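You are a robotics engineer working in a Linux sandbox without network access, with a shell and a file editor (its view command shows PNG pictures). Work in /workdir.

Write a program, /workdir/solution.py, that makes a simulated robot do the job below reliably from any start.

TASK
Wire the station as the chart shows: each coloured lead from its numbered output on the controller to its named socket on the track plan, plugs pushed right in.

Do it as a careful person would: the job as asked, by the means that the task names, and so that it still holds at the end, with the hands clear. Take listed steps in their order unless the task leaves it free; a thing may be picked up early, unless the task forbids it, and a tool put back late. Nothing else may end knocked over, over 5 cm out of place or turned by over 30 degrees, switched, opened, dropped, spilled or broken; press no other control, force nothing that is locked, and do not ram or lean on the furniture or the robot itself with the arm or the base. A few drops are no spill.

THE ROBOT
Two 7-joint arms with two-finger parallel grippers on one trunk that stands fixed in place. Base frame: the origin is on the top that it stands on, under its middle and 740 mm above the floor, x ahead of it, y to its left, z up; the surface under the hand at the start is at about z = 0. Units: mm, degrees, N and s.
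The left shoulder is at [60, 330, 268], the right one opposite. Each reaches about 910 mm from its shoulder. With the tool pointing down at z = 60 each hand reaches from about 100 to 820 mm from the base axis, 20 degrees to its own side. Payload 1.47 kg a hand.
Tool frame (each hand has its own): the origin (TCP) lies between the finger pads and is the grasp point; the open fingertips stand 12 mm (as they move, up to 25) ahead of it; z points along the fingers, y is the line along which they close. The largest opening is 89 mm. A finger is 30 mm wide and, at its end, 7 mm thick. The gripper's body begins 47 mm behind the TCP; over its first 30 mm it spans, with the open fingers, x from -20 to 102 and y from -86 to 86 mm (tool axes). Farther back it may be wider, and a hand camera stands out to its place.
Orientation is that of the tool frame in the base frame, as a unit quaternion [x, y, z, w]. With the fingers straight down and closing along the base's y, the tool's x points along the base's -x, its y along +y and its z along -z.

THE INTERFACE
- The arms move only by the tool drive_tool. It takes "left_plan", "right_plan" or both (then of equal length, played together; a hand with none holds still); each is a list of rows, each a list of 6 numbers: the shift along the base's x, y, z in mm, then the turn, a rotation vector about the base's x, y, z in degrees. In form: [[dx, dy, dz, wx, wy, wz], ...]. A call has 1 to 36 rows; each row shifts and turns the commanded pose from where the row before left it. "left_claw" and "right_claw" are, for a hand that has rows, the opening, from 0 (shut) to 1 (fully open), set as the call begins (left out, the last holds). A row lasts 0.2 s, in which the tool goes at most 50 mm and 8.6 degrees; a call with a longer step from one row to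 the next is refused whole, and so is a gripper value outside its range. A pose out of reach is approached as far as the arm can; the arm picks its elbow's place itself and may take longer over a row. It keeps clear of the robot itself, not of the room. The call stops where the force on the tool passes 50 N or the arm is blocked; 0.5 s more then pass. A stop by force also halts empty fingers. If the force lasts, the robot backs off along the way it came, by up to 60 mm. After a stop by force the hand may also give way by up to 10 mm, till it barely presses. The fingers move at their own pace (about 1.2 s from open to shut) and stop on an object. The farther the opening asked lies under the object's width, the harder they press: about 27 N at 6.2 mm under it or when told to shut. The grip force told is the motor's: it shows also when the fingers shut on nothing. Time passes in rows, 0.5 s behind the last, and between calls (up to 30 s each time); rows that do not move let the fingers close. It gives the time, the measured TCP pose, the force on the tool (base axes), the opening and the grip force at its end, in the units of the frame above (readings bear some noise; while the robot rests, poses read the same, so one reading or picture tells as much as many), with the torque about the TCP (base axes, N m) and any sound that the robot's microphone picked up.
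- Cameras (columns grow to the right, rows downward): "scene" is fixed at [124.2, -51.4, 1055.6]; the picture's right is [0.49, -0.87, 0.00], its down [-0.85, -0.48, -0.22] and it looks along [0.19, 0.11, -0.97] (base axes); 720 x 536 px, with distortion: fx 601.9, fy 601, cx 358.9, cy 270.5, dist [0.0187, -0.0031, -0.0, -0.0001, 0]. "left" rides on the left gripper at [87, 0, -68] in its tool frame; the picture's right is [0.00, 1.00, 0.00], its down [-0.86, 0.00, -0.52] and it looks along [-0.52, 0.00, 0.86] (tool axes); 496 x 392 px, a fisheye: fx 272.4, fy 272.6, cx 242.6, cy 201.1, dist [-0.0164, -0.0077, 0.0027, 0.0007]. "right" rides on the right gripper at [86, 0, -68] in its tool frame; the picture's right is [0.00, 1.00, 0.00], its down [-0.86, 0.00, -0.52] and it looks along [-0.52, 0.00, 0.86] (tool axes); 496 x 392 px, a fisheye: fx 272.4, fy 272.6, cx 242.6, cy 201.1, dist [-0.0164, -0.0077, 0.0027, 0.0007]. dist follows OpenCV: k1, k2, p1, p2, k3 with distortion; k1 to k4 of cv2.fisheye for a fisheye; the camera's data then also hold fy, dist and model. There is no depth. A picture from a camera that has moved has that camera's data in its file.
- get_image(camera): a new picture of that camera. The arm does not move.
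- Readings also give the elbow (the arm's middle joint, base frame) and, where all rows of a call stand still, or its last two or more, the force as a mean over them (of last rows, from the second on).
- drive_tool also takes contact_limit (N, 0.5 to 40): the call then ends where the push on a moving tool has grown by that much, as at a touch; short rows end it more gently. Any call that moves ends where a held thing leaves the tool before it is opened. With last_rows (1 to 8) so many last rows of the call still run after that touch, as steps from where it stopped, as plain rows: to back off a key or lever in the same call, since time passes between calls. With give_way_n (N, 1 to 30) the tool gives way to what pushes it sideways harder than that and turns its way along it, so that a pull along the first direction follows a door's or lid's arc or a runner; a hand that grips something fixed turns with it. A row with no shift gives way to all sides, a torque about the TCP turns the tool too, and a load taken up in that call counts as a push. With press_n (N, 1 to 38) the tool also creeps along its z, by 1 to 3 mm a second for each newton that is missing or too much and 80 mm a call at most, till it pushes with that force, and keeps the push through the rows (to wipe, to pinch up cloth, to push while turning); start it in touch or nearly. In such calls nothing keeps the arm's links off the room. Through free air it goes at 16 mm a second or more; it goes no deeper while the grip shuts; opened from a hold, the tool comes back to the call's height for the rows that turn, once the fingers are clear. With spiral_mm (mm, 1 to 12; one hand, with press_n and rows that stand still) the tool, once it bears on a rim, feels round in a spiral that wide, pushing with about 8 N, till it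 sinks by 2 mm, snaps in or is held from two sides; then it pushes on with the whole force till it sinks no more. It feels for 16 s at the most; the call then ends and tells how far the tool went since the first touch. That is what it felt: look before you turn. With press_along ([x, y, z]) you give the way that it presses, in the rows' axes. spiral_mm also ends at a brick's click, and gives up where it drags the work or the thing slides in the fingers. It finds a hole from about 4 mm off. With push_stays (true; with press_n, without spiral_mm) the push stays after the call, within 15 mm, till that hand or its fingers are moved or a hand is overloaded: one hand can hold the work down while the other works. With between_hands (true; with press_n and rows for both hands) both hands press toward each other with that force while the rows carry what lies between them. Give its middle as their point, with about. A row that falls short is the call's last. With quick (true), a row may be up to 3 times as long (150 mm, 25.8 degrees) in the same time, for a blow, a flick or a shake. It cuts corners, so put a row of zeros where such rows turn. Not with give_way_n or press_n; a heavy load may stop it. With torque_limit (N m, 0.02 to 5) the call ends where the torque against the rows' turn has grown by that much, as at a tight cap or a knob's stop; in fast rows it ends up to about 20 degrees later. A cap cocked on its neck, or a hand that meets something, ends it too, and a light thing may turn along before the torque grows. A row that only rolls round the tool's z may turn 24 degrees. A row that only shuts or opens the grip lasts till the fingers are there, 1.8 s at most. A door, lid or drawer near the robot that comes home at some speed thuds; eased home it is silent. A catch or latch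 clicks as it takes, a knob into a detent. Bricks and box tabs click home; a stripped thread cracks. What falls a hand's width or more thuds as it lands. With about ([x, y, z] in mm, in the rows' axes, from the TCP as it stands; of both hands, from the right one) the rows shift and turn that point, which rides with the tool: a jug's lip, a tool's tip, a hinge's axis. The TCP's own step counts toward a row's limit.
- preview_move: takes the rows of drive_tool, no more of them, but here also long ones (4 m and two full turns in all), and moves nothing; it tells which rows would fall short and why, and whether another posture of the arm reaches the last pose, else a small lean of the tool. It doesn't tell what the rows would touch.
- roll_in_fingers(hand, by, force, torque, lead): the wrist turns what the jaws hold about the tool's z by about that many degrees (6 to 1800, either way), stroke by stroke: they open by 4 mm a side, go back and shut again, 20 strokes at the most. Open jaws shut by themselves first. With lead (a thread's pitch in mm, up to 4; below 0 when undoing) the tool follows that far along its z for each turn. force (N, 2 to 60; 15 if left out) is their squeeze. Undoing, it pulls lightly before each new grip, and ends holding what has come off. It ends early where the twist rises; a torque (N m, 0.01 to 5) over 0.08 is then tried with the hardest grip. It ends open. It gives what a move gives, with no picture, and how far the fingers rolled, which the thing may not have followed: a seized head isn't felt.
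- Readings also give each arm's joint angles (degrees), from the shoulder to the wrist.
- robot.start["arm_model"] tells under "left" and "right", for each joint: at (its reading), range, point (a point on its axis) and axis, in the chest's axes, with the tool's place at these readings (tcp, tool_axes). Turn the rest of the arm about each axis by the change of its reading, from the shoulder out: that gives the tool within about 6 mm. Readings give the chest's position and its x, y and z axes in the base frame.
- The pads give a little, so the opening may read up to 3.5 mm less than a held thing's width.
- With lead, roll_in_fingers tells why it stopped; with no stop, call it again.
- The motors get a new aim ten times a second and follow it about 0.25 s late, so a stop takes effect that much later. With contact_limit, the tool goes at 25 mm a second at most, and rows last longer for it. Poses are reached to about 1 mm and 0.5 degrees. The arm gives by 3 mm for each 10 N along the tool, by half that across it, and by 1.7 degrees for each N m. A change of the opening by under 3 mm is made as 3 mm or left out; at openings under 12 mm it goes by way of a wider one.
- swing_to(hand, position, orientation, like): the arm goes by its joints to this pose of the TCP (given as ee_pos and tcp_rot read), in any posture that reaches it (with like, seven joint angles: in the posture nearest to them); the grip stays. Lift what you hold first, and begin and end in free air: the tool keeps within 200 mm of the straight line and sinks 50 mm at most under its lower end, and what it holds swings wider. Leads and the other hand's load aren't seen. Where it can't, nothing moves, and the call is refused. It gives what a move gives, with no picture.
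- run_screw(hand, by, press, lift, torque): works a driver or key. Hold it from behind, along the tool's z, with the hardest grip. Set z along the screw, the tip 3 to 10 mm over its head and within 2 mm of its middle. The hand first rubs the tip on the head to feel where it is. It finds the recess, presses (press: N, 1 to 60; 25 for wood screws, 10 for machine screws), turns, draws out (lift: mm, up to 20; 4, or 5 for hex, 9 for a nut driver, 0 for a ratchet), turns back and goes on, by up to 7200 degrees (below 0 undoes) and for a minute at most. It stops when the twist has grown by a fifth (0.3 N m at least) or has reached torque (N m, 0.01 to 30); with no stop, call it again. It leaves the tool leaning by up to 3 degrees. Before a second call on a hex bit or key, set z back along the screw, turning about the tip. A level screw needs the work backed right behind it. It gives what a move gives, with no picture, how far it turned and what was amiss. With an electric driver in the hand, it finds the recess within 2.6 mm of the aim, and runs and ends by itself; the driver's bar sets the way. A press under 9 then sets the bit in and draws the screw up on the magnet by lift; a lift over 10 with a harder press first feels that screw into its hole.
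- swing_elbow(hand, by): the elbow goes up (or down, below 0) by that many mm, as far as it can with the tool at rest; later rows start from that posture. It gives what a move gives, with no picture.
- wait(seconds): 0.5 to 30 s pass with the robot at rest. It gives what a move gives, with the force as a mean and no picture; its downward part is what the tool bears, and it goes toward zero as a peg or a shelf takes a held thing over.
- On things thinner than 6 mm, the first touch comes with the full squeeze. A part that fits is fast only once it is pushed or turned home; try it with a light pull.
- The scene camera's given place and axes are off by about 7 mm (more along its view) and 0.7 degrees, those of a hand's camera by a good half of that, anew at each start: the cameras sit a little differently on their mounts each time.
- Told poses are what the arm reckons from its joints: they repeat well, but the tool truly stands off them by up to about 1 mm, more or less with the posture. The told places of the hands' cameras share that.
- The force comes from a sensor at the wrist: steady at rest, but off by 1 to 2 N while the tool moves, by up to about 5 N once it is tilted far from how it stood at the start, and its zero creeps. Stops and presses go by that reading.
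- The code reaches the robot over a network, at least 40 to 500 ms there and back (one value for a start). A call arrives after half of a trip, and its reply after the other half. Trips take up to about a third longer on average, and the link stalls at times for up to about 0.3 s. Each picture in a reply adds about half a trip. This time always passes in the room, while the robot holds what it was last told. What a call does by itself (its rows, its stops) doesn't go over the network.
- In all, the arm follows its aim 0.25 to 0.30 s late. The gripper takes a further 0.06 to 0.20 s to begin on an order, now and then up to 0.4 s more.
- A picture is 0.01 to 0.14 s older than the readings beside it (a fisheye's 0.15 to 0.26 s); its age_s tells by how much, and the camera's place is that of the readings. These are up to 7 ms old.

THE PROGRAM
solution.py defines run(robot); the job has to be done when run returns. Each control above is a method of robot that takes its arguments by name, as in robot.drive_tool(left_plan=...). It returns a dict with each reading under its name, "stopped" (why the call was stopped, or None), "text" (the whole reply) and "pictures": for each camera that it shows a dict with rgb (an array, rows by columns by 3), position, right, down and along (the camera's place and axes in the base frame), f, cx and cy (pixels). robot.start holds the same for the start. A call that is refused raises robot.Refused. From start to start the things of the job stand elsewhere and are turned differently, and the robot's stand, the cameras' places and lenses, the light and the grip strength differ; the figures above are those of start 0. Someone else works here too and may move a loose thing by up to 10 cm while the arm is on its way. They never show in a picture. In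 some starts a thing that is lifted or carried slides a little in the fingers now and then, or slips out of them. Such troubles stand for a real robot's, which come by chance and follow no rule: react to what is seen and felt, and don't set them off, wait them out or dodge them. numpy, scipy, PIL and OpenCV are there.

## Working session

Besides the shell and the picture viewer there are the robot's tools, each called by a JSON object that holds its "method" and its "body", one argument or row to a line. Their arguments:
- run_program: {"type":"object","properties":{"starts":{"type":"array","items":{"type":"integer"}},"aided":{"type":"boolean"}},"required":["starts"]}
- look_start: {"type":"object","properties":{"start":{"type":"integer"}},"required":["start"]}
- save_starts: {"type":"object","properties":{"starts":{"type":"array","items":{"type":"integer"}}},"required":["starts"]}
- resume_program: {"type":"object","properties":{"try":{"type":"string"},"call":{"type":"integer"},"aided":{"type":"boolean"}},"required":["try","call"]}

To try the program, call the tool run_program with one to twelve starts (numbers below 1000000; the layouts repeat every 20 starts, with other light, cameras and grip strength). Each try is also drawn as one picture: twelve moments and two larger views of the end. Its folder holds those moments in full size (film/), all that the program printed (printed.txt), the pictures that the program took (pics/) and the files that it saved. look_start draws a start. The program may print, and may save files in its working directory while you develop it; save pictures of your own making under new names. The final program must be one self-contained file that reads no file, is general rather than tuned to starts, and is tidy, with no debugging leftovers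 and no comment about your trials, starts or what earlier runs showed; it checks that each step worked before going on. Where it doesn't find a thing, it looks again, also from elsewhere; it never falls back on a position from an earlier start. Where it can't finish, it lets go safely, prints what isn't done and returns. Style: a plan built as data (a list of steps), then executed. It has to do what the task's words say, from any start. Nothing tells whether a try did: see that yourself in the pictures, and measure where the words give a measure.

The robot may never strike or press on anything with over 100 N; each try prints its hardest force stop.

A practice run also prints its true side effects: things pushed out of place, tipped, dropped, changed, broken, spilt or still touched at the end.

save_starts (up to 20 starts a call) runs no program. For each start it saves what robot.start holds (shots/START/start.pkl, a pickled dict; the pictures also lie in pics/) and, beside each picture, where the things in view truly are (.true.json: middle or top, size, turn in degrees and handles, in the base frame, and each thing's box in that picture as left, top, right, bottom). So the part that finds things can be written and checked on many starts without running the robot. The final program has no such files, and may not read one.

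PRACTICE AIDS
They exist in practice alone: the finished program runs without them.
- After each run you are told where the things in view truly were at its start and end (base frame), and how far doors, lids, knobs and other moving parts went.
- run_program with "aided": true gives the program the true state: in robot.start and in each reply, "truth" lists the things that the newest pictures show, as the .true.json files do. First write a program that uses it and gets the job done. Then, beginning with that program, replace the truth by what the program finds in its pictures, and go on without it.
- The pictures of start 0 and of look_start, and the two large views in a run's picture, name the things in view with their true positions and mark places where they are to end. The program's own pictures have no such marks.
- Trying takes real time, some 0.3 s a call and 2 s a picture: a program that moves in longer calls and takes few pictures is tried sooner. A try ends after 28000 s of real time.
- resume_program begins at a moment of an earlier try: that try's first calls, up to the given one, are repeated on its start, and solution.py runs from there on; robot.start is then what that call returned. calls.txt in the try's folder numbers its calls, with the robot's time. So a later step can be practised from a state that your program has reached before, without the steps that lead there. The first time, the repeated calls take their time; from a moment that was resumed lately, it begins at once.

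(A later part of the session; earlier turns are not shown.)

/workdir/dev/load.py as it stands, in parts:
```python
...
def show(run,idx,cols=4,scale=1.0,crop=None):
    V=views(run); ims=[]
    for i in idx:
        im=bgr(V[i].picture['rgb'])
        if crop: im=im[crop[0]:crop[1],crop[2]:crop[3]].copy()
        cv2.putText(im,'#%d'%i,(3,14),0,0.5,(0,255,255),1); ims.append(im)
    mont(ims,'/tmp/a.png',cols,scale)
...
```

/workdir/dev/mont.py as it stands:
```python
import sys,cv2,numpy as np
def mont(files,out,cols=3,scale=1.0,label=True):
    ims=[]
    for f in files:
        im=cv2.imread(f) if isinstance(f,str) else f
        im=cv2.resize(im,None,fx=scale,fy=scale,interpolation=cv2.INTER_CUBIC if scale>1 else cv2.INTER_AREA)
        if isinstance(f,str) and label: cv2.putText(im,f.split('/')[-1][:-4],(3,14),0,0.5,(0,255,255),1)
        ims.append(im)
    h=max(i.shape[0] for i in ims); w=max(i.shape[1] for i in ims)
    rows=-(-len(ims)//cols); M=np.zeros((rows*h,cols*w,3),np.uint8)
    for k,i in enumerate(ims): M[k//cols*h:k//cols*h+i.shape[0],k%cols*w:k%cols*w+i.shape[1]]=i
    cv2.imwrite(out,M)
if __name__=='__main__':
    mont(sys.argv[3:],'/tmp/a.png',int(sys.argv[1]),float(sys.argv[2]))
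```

```bash
cd /workdir; cat dev/src/20_plugs.py; cat dev/dbg.py; cat dev/load.py; cat dev/t49.py
```

```text
# ---------------------------------------------------------------- finding plugs

# Hue in degrees, and the saturations from which a pixel begins to count and fully counts.
TINTS = {"red": (3, 0.25, 0.50), "orange": (22, 0.56, 0.72), "yellow": (47, 0.40, 0.65), "green": (123, 0.15, 0.36),
         "blue": (221, 0.27, 0.46), "purple": (269, 0.16, 0.36)}
COLOURS = (*TINTS, "white")


@dataclass(eq=False)
class Plug:
    """The middle of a plug's body, its yaw (0 with the pin toward the robot) and how steeply the pin points down."""
    centre: np.ndarray
    yaw: float
    pitch: float = 0.0
    score: float = 0.0

    @property
    def frame(self):
        """x runs along the pin, y is level."""
        return tool_pose([*self.centre, self.yaw, -self.pitch])

    def along(self, by):
        return self.centre + np.multiply.outer(by, self.frame.axes[:, 0])

    def changed(self, by):
        """The plug after a change of x, y, z, yaw and pitch."""
        return Plug(self.centre + by[:3], self.yaw + by[3], self.pitch + by[4], self.score)

    def to_base(self, frame):
        return Plug(frame.to_base(self.centre), self.yaw + frame.yaw, self.pitch, self.score)


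def distance(plug, other):
    return np.linalg.norm(plug.centre - other.centre)


def board_grey(view, station):
    """The colour of the grey board in a view."""
    spots = station.to_base(level_grid(np.array([85, 0, BOARD_TOP]), 120, 400, 5))
    bare = (np.abs(station.to_local(spots)[..., 1]) > 185) & (view.sample(view.clear(), spots) > 0.99)
    return np.median(view.sample(view.rgb, spots)[bare], 0) * view.grey if bare.sum() > 200 else view.grey


def colour_likeness(rgb, colour):
    """0 to 1 for each pixel of a picture whose grey board reads 1."""
    rgb = cv2.GaussianBlur(rgb, (0, 0), 0.7)
    hue, saturation, value = cv2.split(cv2.cvtColor(rgb, cv2.COLOR_RGB2HSV))
    if colour == "white":  # paler than the track plan; brighter, or else a little warmer, than glare and metal
        ground = np.clip(cv2.morphologyEx(value, cv2.MORPH_OPEN, np.ones((45, 45), np.uint8)), 0.35, 0.7)
        warmth = rgb @ np.float32([1, 1, -2]) / (value + 0.01) + 0.1 * ramp(value, 1.55, 1.9)
        return ramp(warmth, 0.02, 0.10) * ramp(saturation, 0.19, 0.155) * ramp(value / ground, 1.15, 1.5)
    wanted, low, high = TINTS[colour]
    spread = 9 if wanted < 60 else 20
    off = np.abs(wrapped(hue - wanted))
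    return ramp(saturation, low, high) * ramp(off, 1.6 * spread, 0.8 * spread) * ramp(value, 0.12, 0.25)


def visible(view, points):
    """Whether points (station axes) show in a view, hidden neither by the fingers nor by the two boxes."""
    sight = points[:, None] + unit(view.camera.at - points)[:, None] * np.arange(5, 80, 6)[:, None]
    return (view.sample(view.clear(), points[None])[0] > 0.9) & (sight[..., 2] > surface_height(sight)).all(1)


def thick_spots(view, likeness, near, reach):
    """Points on the lines of sight to whatever has a colour and is thicker than a cord."""
    grid = level_grid(np.r_[near[:2], 25], reach, reach, 1.5)
    thick = cv2.morphologyEx(view.sample(likeness, grid), cv2.MORPH_OPEN, cv2.getStructuringElement(cv2.MORPH_ELLIPSE, (5, 5)))
    spots = cv2.GaussianBlur(thick, (0, 0), 4) - cv2.GaussianBlur(thick, (0, 0), 10)
    return grid[tuple(peaks(spots, 0.1, 11)[:12].T)]


# Places along and beside a plug, with weights that add up to 1 where just the plug and its sleeve have the colour.
PROBES = np.array([(ahead, aside, weight / (len(aheads) * len(asides))) for aheads, asides, weight in (
    ((-10, -5, 0, 5, 10), (-4, 0, 4), 0.75), ((-17, -21, -25), (0,), 0.25), ((-12, -4, 4, 12), (-11, 11), -0.5),
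    ((-22, 22), (-7, 7), -0.35), ((21, 25), (-2, 2), -0.25)) for ahead in aheads for aside in asides])


def guess_plug(views, likenesses, view, spot):
    """The plug that best explains a spot of one view in all of them. One that lies flat is preferred."""
    heights = np.arange(6.0, 111, 2)
    centres = view.camera.at + np.outer((heights - view.camera.at[2]) / (spot - view.camera.at)[2], spot - view.camera.at)
    lifts = heights - surface_height(centres) - HALF_WIDTH
    possible = (lifts > -1) & visible(view, centres)
    if not possible.any():
        return Plug(spot, 0.0)
    centres, lifts = centres[possible], lifts[possible]
    pitches, yaws = (grid.ravel() for grid in np.meshgrid([-25, 0, 25, 50, 75], np.arange(0, 360, 15)))
    axes = tool_pose(np.c_[np.zeros((len(yaws), 3)), yaws, -pitches]).axes[..., 0]
    total, count = 0, 0
    for other, likeness in zip(views, likenesses):
        aside = unit(np.cross(axes, (centres - other.camera.at)[:, None]))
        points = centres[:, None, None] + PROBES[:, :1] * axes[:, None] + PROBES[:, 1:2] * aside[:, :, None]
        scores = other.sample(likeness, points.reshape(-1, len(PROBES), 3)) @ PROBES[:, 2]
        shows = visible(other, centres)[:, None]
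        total, count = total + shows * scores.reshape(len(centres), -1), count + shows
    scores = total / count - 0.05 * (lifts[:, None] > 1) - 0.05 * (pitches != 0) - 0.1 * (count < len(views))
    height, direction = np.unravel_index(scores.argmax(), scores.shape)
    return Plug(centres[height], yaws[direction], pitches[direction], scores.max())


def pixels_round(view, ends, radius):
    """Column and row of the clear pixels that show what lies within a radius of the line between two points."""
    mask = np.zeros(view.rgb.shape[:2], np.uint8)
    cv2.line(mask, *view.project(ends).round().astype(int).tolist(), 1, int(2 * radius * view.scale(ends.mean(0))))
    return np.argwhere(mask * view.clear())[:, ::-1]


def drawn(view, plug, pixels, blur):
    """How much of each pixel the coloured part of a plug covers, with blurred edges."""
    depth = np.full(len(pixels), -np.inf)
    for rings in (((HALF_BODY - 0.3, 5.7), (0.3 - HALF_BODY, 5.7)), ((-HALF_BODY, 3.4), (-HALF_BODY - SLEEVE - 6, 1.4))):
        corners = [(ahead, y, z) for ahead, half in rings for y in (-half, half) for z in (-half, half)]
        corners = view.project(plug.frame.to_base(corners))
        hull = corners[cv2.convexHull(corners.astype(np.float32), returnPoints=False)[:, 0]]
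        edges = np.roll(hull, -1, 0) - hull
        inward = np.c_[-edges[:, 1], edges[:, 0]] / np.linalg.norm(edges, axis=1)[:, None]
        depth = np.maximum(depth, (pixels @ inward.T - (hull * inward).sum(1)).min(1))
    return 0.5 + 0.5 * np.tanh(depth / (2 * blur))


def overlap(expected, seen):
    return np.minimum(expected, seen).sum() / (np.maximum(expected, seen).sum() + 20)


def fit_plug(views, colour, guess, freedom):
    """Fit a plug's outline to views. `freedom` lists the changes by which it may well differ from the guess."""
    def moved(amounts):
        return guess.changed(amounts @ freedom)

    amounts = np.zeros(len(freedom))
    likenesses = [colour_likeness(view.rgb, colour) for view in views]
    for margin, blur in ((9, 2.0), (3.5, 0.0)):
        plug, patches = moved(amounts), []
        for view, likeness in zip(views, likenesses):
            scale = view.scale(plug.centre)
            pixels = pixels_round(view, plug.along([HALF_BODY - 4, -HALF_BODY]), HALF_WIDTH + 1 + margin)
            seen = cv2.GaussianBlur(likeness, (0, 0), blur * scale + 0.3)[pixels[:, 1], pixels[:, 0]]
            patches.append((view, pixels, seen, scale))

        def misses(values):
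            return np.concatenate([(drawn(view, moved(values), pixels, 0.5 + 0.6 * blur * scale) - seen) / scale
                                   for view, pixels, seen, scale in patches] + [values])

        amounts = least_squares(lambda values: misses(values - 1), amounts + 1, diff_step=0.01, max_nfev=25).x - 1
    plug = moved(amounts)
    return replace(plug, score=min(overlap(drawn(view, plug, pixels, 0.5), seen) for view, pixels, seen, _ in patches))


SLIDING, TUMBLING = np.diag([15.0, 15, 8, 30, 20])[[0, 1, 3]], np.diag([15.0, 15, 8, 30, 20])


def settled(plug):
    """A fitted plug, corrected by what the surface or the socket that bears it allows."""
    for socket in SOCKETS.values():
        if plug.pitch > 65 and np.linalg.norm(plug.centre[:2] - socket[:2]) < 5:
            return replace(plug, centre=np.r_[socket[:2], plug.centre[2]], pitch=90.0)
    flat = surface_height(plug.centre) + HALF_WIDTH
    pitch = max(plug.pitch, -np.degrees(np.arcsin(ramp(plug.centre[2] - flat, 0, HALF_BODY))))
    pitch -= np.clip(pitch, -1.5, 1.5)
    height = flat + HALF_BODY * abs(np.sin(np.radians(pitch)))
    if abs(plug.pitch) > 20 or plug.centre[2] > height + 2.5:
        return plug
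    return replace(plug, centre=np.r_[plug.centre[:2], height], pitch=pitch)


def find_plugs(views, colour, near, reach, count, known):
    """The likeliest loose plugs of a colour round a point. `known` lists the corners of things to be overlooked."""
    likenesses = [colour_likeness(view.rgb, colour) * view.clear(known) for view in views]
    guesses = [guess_plug(views, likenesses, view, spot)
               for view, likeness in zip(views, likenesses) for spot in thick_spots(view, likeness, near, reach)]
    found, fitted = [], []
    for guess in sorted(guesses, key=lambda guess: -guess.score):
        if len(found) == count or guess.score < 0.45:
            break
        showing = [view for view in views if visible(view, guess.centre[None])[0]]
        if all(distance(guess, other) > 14 for other in fitted):
            plug = fit_plug(showing, colour, guess, TUMBLING if len(showing) > 1 else SLIDING)
            note("  plug?", colour, len(showing), plug.centre.round(1), "yaw %.1f pitch %.1f  %.2f %.2f" % (plug.yaw, plug.pitch, guess.score, plug.score))
            fitted.append(guess)
            if plug.score > 0.55 and -130 < plug.centre[0] < BOARD[1][0]:  # not on the arms or the chart
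                found.append(replace(settled(plug), score=(plug.score + guess.score) / 2))
    return found


def seated_plug(socket, yaw=0.0):
    return Plug(np.array(SOCKETS[socket]) + HALF_BODY * UP, yaw, 90.0)


def colour_evidence(view):
    """For each colour a picture: 1 on that colour, -1 on the ground, 0 where other cords or the hand hide both."""
    likenesses = {colour: colour_likeness(view.rgb, colour) for colour in COLOURS}
    evidence = {}
    for colour, own in likenesses.items():
        others = cv2.dilate(np.max([likenesses[other] for other in COLOURS if other != colour], 0), np.ones((3, 3)))
        if colour == "white":  # a standing white plug can be told only from dark ground
            own = np.maximum(ramp(view.rgb.max(2), 0.5, 0.85), others)
        evidence[colour] = np.float32((own - (1 - own) * (1 - others)) * view.clear())
    return evidence


def outline_fits(view, evidence, plug):
    """How well a standing plug's outline fits, from 6 mm lower to 14 higher (rows) and 4 to either side, in half mm."""
    across = np.array([UP, unit(np.cross(UP, view.camera.at - plug.centre)), np.zeros(3)])
    grid = plug.centre + level_grid(np.zeros(3), 25, 12, 0.5) @ across
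    shape = np.float32(drawn(view, plug, view.project(grid).reshape(-1, 2), 0.1).reshape(grid.shape[:2]))
    outline = shape - cv2.GaussianBlur(shape, (0, 0), 4)
    seen = view.sample(evidence, plug.centre + level_grid(np.array([4, 0, 0]), 35, 16, 0.5) @ across)
    return cv2.matchTemplate(seen, outline, cv2.TM_CCORR) / np.abs(outline).sum()


def standing_heights(views, plugs):
    """How far over its seat each plug (by colour and socket) shows in low views; infinite if it does not show."""
    heights = np.arange(-2, 9.1, 0.5)
    fits = {key: [0 * heights] for key in plugs}
    for view in views:
        evidence = colour_evidence(view)
        found = {key: outline_fits(view, evidence[key[0]], plug) for key, plug in plugs.items()
                 if np.linalg.norm(view.camera.at - plug.centre) < 330 and unit(view.camera.at - plug.centre)[2] < 0.8}
        for key, fit in found.items():
            common = sum(found.values())[4:23, 2:-2]  # what all plugs share is the view's own error
            row, column = np.unravel_index(common.argmax(), common.shape)
            fits[key].append(fit[row:row + len(heights), column:column + 5].max(1))
    note("  fits", {key[1]: "%.2f" % np.max(fit) for key, fit in fits.items()})
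    return {key: heights[sum(fit).argmax()] if np.max(fit) > 0.08 else np.inf for key, fit in fits.items()}

# ---- development logging
import pickle, time as _time, traceback
LOG = []
_log = open('log.pkl', 'wb')
LIMIT = 2300
_trace = open('trace.txt', 'w')
def note(*a):
    print(*a, file=_trace); _trace.flush()
_drive, _look, _swing, _read = Arm.drive, Arm.look, Arm.swing, Arm.read
_N = [0, 0.0]
def _fmt(v): return ' '.join('%.1f' % x for x in v)
def _r(self, reply):
    _read(self, reply); _N[1] = reply['t']; self.text = reply['text']; self.force = np.array(reply[f'{self.hand}_contact_force'], float)
    if _N[1] > LIMIT: raise RuntimeError('practice time limit')
def _d(self, rows, opening=None, **o):
    want = self.aim
    for r in rows: want = want.stepped(r)
    s = _drive(self, rows, opening, **o); _N[0] += -(-len(rows) // 36)
    e = want.step_to(self.pose)
    note('   .%d t%.0f %s n=%d %s at %s err %s/%.1f F %s op %.1f J %s %s' % (_N[0], _N[1], self.hand[0], len(rows), {k: v for k, v in o.items() if k != 'press_along'} or '', _fmt(self.pose.at), _fmt(e[:3]), np.linalg.norm(e[3:]), _fmt(self.force), self.opening, self.joints.round().astype(int).tolist(), (s or '')[:90]))
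    if 'heard' in self.text.lower() and 'snap' not in self.text or 'fell short' in (s or '') or 'left the' in (s or ''): note('      text:', ' '.join(l for l in self.text.split('\n') if not l.startswith(('left_', 'right_', 'chest', 't:')))[:500])
    return s
def _l(self):
    v = _look(self); _N[0] += 2
    LOG.append(0); pickle.dump(dict(hand=self.hand, picture=v.picture, at=v.tool.at, axes=v.tool.axes, opening=v.opening, mount=self.mount.copy(), grey=self.grey.copy(), joints=self.joints, station=(self.station.at, self.station.axes)), _log); _log.flush()
    note('   .%d %s look #%d' % (_N[0], self.hand[0], len(LOG) - 1))
    return v
def _s(self, joints):
    try: _swing(self, joints); _N[0] += 1
    except Trouble as t:
        note('SWING', t, joints.round().astype(int).tolist(), self.stopped); raise
    note('   .%d t%.0f %s swing at %s J %s off %.1f %s' % (_N[0], _N[1], self.hand[0], _fmt(self.pose.at), self.joints.round().astype(int).tolist(), np.abs(joints - self.joints).max(), self.stopped or ''))
Arm.drive, Arm.look, Arm.swing, Arm.read = _d, _l, _s, _r
def peek(arm): arm.look()
_run = run
def run(robot):
    try: _run(robot)
    except Exception as e:
        note(traceback.format_exc()); print('EXC', repr(e)[:200])
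    finally:
        print('cpu %.0f t %.0f calls %d' % (_time.process_time(), _N[1], _N[0]))
import glob,pickle,time,json,re,sys
for _f in sorted(glob.glob('/workdir/dev/src/*.py')): exec(compile(open(_f).read(),_f,'exec'))
from mont import mont
def note(*a): print(*a)
np.set_printoptions(precision=2,suppress=True,linewidth=170)
def entries(run):
    f=open(glob.glob(f'/workdir/runs/{run}/log.pkl')[0],'rb'); L=[]
    while True:
        try: e=pickle.load(f)
        except Exception: return L
        L+=e if isinstance(e,list) else [e]
def views(run):
    L=entries(run); out=[]
    for e in L:
        v=View(e['picture'],Pose(e['at'],e['axes']),e['opening'],e['mount'],e.get('grey',np.full(3,100.))); v.hand=e['hand']; v.mount=e['mount']; v.station=None if e['station'] is None else Pose(*e['station']); v.joints=e.get('joints')
        out.append(v)
    return out
def bgr(a): return np.clip(a,0,255).astype(np.uint8)[:,:,::-1].copy()
def show(run,idx,cols=4,scale=1.0,crop=None):
    V=views(run); ims=[]
    for i in idx:
        im=bgr(V[i].picture['rgb'])
        if crop: im=im[crop[0]:crop[1],crop[2]:crop[3]].copy()
        cv2.putText(im,'#%d'%i,(3,14),0,0.5,(0,255,255),1); ims.append(im)
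    mont(ims,'/tmp/a.png',cols,scale)
def overlay(v,S,k=2):
    im=cv2.resize(bgr(v.picture['rgb']*1.3),None,fx=k,fy=k,interpolation=cv2.INTER_CUBIC)
    def poly(P,c): cv2.polylines(im,[((v.project(S.to_base(P))+0.5)*k*8-4).astype(np.int32)],True,c,1,cv2.LINE_AA,3)
    a=np.linspace(0,6.28,16)
    for p in SOCKETS.values(): poly(np.array(p)+3.3*np.c_[np.cos(a),np.sin(a),0*a],(0,255,255))
    for lo,hi in (CONTROLLER,TRACK_PLAN,BOARD):
        c=np.array([[lo[0],lo[1],hi[2]],[hi[0],lo[1],hi[2]],[hi[0],hi[1],hi[2]],[lo[0],hi[1],hi[2]]])
        poly(np.vstack([np.linspace(c[i],c[(i+1)%4],30) for i in range(4)]),(255,0,255))
    return im
from load import *
run=sys.argv[1]; sock=sys.argv[2]
V=views(run)[-8:]; ims=[]
for v in V:
    v=v.within(v.station); p=seated_plug(sock)
    t=v.camera.at-p.centre; a=unit(np.cross(UP,t))
    g=p.centre+np.arange(45,-30,-.2)[:,None,None]*UP+np.arange(-30,30,.2)[None,:,None]*a
    im=bgr(v.sample(v.picture['rgb'].astype(np.float32),g)*1.2); cv2.putText(im,'%.0f'%np.linalg.norm(t),(3,14),0,.5,(0,255,255)); ims.append(im)
mont(ims,'/tmp/a.png',4,1.0)
```

```bash
cd /workdir; grep -v "^   \." runs/032_start123/trace.txt | grep -v "^    push\|^  hop\|plug?\|^  socket\|^  close\|^  down\|^[lr] [0-9]" | cut -c1-330; cat runs/032_start123/printed.txt | tail -40
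```

```text
station [208.4  65.8   0.4] -1.12 [ 1.1  -4.3   2.03  0.   -0.06 -0.21]
station [208.7  65.3   0. ] -1.05 [ 3.41 -2.91  1.75 -0.03  0.38 -0.29]
chart [0.57 0.56 0.51 0.65 0.73 0.59 0.45] [0.41 0.45 0.56 0.32 0.79 0.56 0.51]
== red MAIN
  carry yaw 4 cost 0.02 best 4
== red output 3
  carry yaw 59 cost 0.15 best 59
== green WEST
SWING the right arm refuses a move: it found no way there; nothing moved [-52, 57, 90, 124, -9, 160, -167] None
TROUBLE the right arm finds no free way
== green WEST
  carry yaw -16 cost 0.11 best -16
== green output 5
  carry yaw 44 cost 0.23 best 44
== blue output 1
  carry yaw 59 cost 1.16 best 59
== blue LOOP
  carry yaw -61 cost 0.64 best -61
== purple output 7
  carry yaw 14 cost 0.01 best 14
== purple SIGNAL
  carry yaw 44 cost 0.00 best 44
== white output 4
  carry yaw -1 cost 0.49 best -1
== white EAST
  carry yaw -76 cost 0.78 best -76
== yellow YARD
  carry yaw -76 cost 0.50 best -76
== yellow output 2
  carry yaw 14 cost 0.15 best 14
== orange LAMPS
  carry yaw -46 cost 0.38 best -46
== orange output 6
  carry yaw 29 cost 0.57 best 29
  fits {'MAIN': '0.44', 'output 3': '0.65', 'LAMPS': '0.60', 'output 6': '0.63', 'YARD': '0.55', 'output 2': '0.66', 'WEST': '0.06', 'output 5': '0.17', 'output 1': '0.70', 'LOOP': '0.30', 'output 7': '0.72', 'SIGNAL': '0.51', 'output 4': '0.72', 'EAST': '0.14'}
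  seated? {'MAIN': -0.5, 'output 3': 0.0, 'LAMPS': 0.5, 'output 6': 0.5, 'YARD': -1.0, 'output 2': 0.0, 'WEST': inf, 'output 5': 3.5, 'output 1': -0.5, 'LOOP': 0.5, 'output 7': -1.0, 'SIGNAL': 0.0, 'output 4': 0.0, 'EAST': -0.5}
== press green WEST
  comb -1
UNSEATED the fingers did not close on the plug
== press green output 5
  comb 1
TROUBLE the fingers did not close on the plug
== press green output 5
  comb 1
TROUBLE the fingers did not close on the plug
== press green output 5
  comb 1
TROUBLE the fingers did not close on the plug
== press green output 5
  comb 1
TROUBLE the fingers did not close on the plug
== green WEST
  carry yaw 59 cost 1.04 best 59
  fits {'MAIN': '0.45', 'output 3': '0.65', 'LAMPS': '0.60', 'output 6': '0.65', 'YARD': '0.54', 'output 2': '0.60', 'output 5': '0.15', 'WEST': '0.30', 'output 1': '0.71', 'LOOP': '0.31', 'output 7': '0.72', 'SIGNAL': '0.50', 'output 4': '0.72', 'EAST': '0.14'}
  seated? {'MAIN': -0.5, 'output 3': 0.0, 'LAMPS': 0.5, 'output 6': 0.5, 'YARD': -1.0, 'output 2': 0.0, 'output 5': -1.0, 'WEST': -1.0, 'output 1': -0.5, 'LOOP': 0.5, 'output 7': -1.0, 'SIGNAL': 0.5, 'output 4': 0.5, 'EAST': 0.0}
Could not plug the green lead into WEST: the right arm finds no free way
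Could not push the green plug right into output 5: the fingers did not close on the plug
Could not push the green plug right into output 5: the fingers did not close on the plug
Could not push the green plug right into output 5: the fingers did not close on the plug
Could not push the green plug right into output 5: the fingers did not close on the plug
The station is wired.
cpu 70 t 1330 calls 772
```

```bash
cd /workdir; awk '/^== green WEST/{c++} c>=2' runs/032_start123/trace.txt | grep -v "^   \." | head -30 | cut -c1-200; ls runs/032_start123 runs/032_start123/film
```

```text
== green WEST
  plug? green 2 [ -5.9 188.5  17.9] yaw 0.1 pitch -1.4  1.00 0.86
  plug? green 2 [ -6.1 221.7  17.7] yaw -0.2 pitch 0.6  1.00 0.86
r 0.84 s35 k0 | l 1.28 s35 k0 | r 1.41 s30 k0 | l 1.67 s42 k0
  close look [-0.4  0.2  0. ] 0.2 0.85
  down to [0.  0.1 0.7] touched 1.8
  carry yaw -16 cost 0.11 best -16
  socket [-0.5 -0.1  0. ]
  hop (0, 0)
    push 3.5 short 9.3 [-0.4  0.3] 
    push 9 short 7.1 [-0.2  0.4] 
    push 16 short -0.5 [-0.4  0.8] SNAP
    push 25 short -0.5 [-0.3  1.1] SNAP
== green output 5
  plug? green 2 [  1.6 222.9  18. ] yaw 334.8 pitch -0.7  0.95 0.87
l 0.29 s35 k0 | l 0.32 s42 k0 | l 0.36 s30 k0 | r 0.38 s35 k0
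  close look [ 0.3 -0.3  0. ] -0.6 0.87
  down to [ 0.   0.2 -1.1] touched -0.1
  carry yaw 44 cost 0.23 best 44
  socket [-0.4 -0.   0. ]
  hop (0, 0)
    push 3.5 short 10.0 [-0.1  0.2] 
    push 9 short 5.4 [-0.4  0. ] 
    push 16 short 0.5 [-0.3  0.2] SNAP
    push 25 short 0.3 [-0.7 -0.1] SNAP
== blue output 1
  plug? blue 2 [ -6.2 289.   17.8] yaw 0.1 pitch -1.0  1.00 0.86
  plug? blue 2 [ -4.7 256.9  15.1] yaw 5.7 pitch -19.8  0.93 0.86
l 1.30 s35 k0 | l 1.32 s42 k0 | l 1.57 s30 k0 | r 1.65 s30 k-20
  close look [0.9 0.5 0. ] 0.4 0.66
runs/032_start123:
calls.txt
film
film.png
log.pkl
pics
printed.txt
solution.py
trace.txt

runs/032_start123/film:
00_0s.png
01_40s.png
02_82s.png
03_133s.png
04_201s.png
05_287s.png
06_445s.png
07_636s.png
08_848s.png
09_993s.png
10_1162s.png
11_1330s.png
```

```bash
cd /workdir/dev; python3 - <<'E'
from load import *
show('032_start123',[32,38,43,44,49,50,55,56,63,64,67,68],4,0.9)
E
```

```text
(no output)
```

View /tmp/a.png

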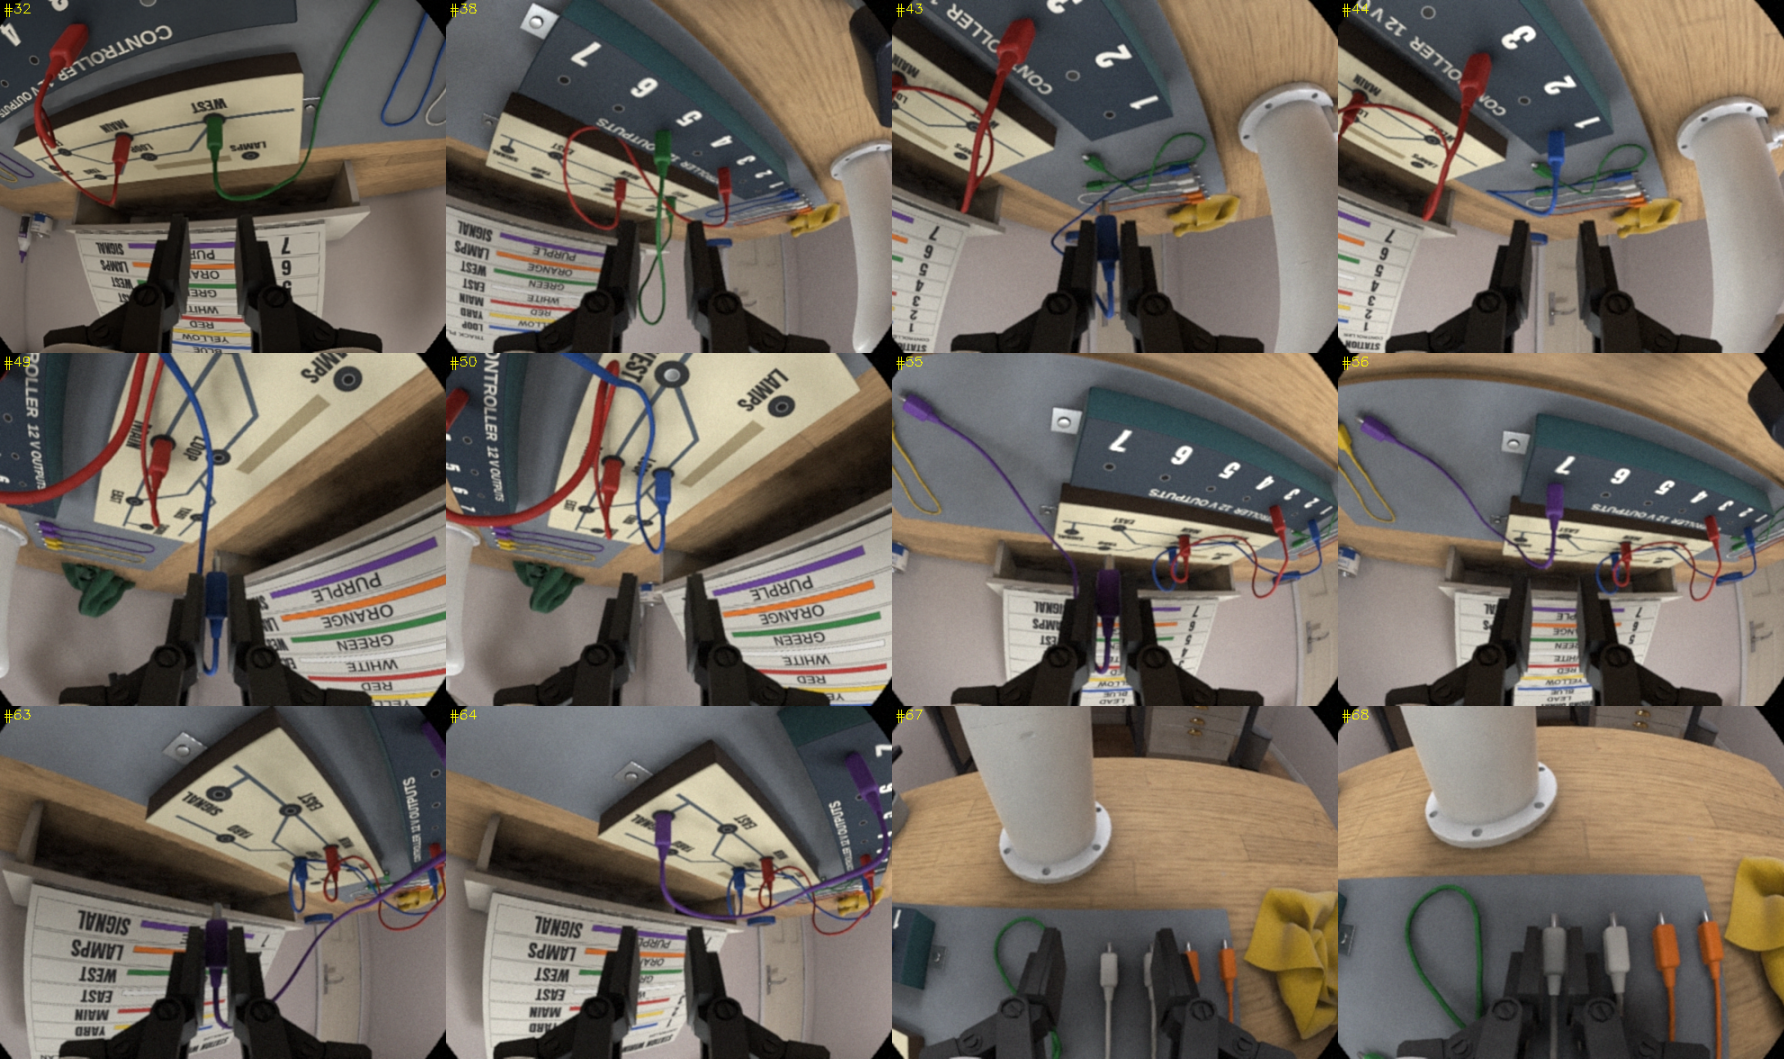

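View /workdir/runs/032_start123/film.png

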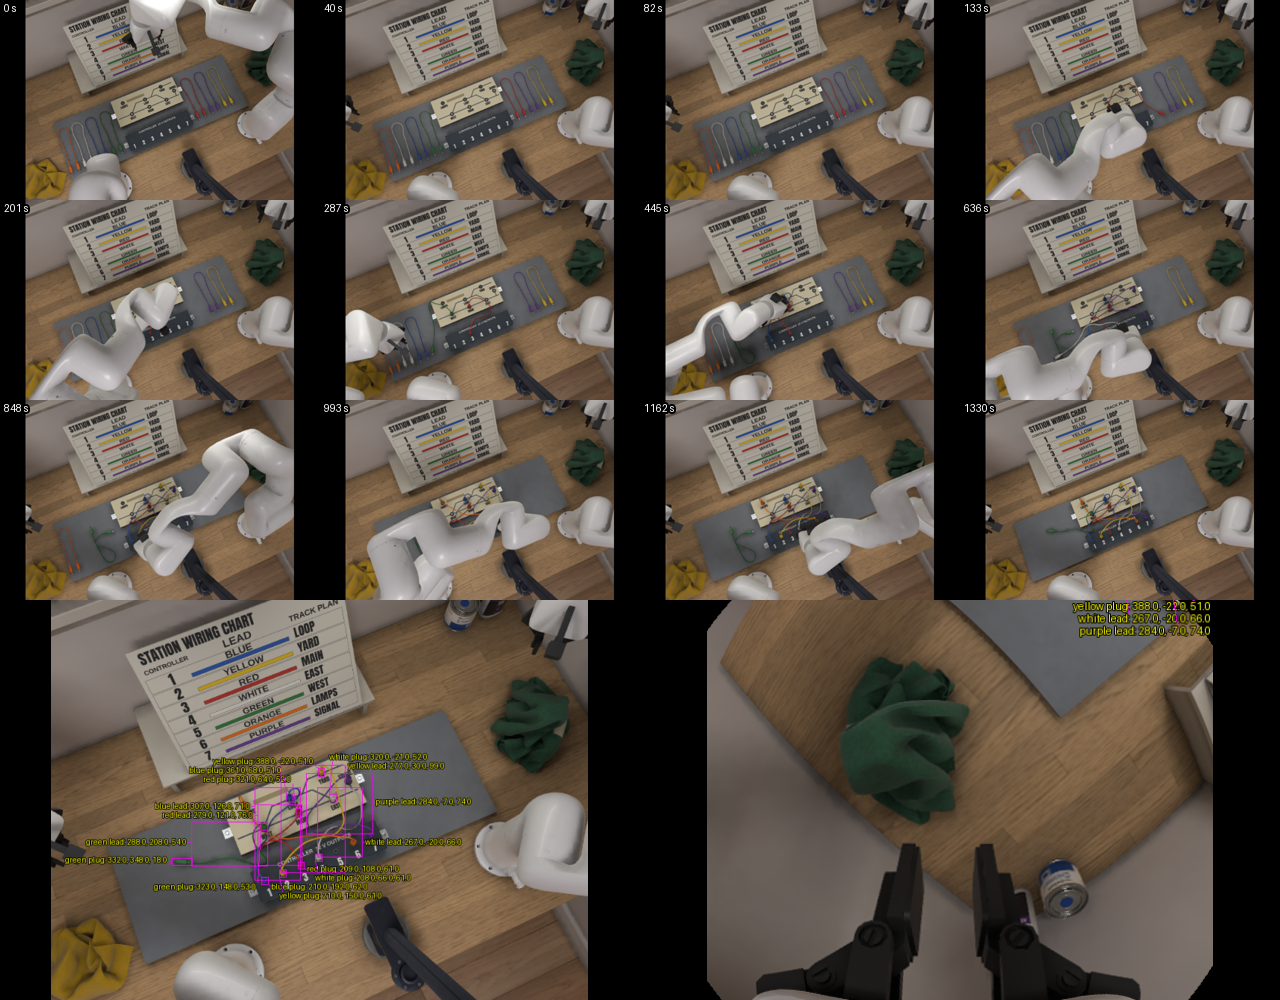

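```bash
cd /workdir/dev; python3 - <<'E'
from load import *
show('032_start123',[36,37,38,39,40,41],3,1.3)
E
grep -n "" /workdir/runs/032_start123/calls.txt | sed -n 190,204p | cut -c1-300
```

```text
190:190 325.4 s drive_tool
191:191 326.5 s drive_tool
192:192 328.1 s drive_tool
193:193 330.3 s drive_tool
194:194 332.7 s drive_tool
195:195 335.0 s drive_tool
196:196 336.2 s drive_tool
197:197 338.4 s drive_tool
198:198 340.7 s drive_tool
199:199 341.8 s wait
200:200 341.8 s get_image
201:201 344.8 s swing_to
202:202 345.8 s wait
203:203 345.9 s get_image
204:204 347.5 s swing_to
```

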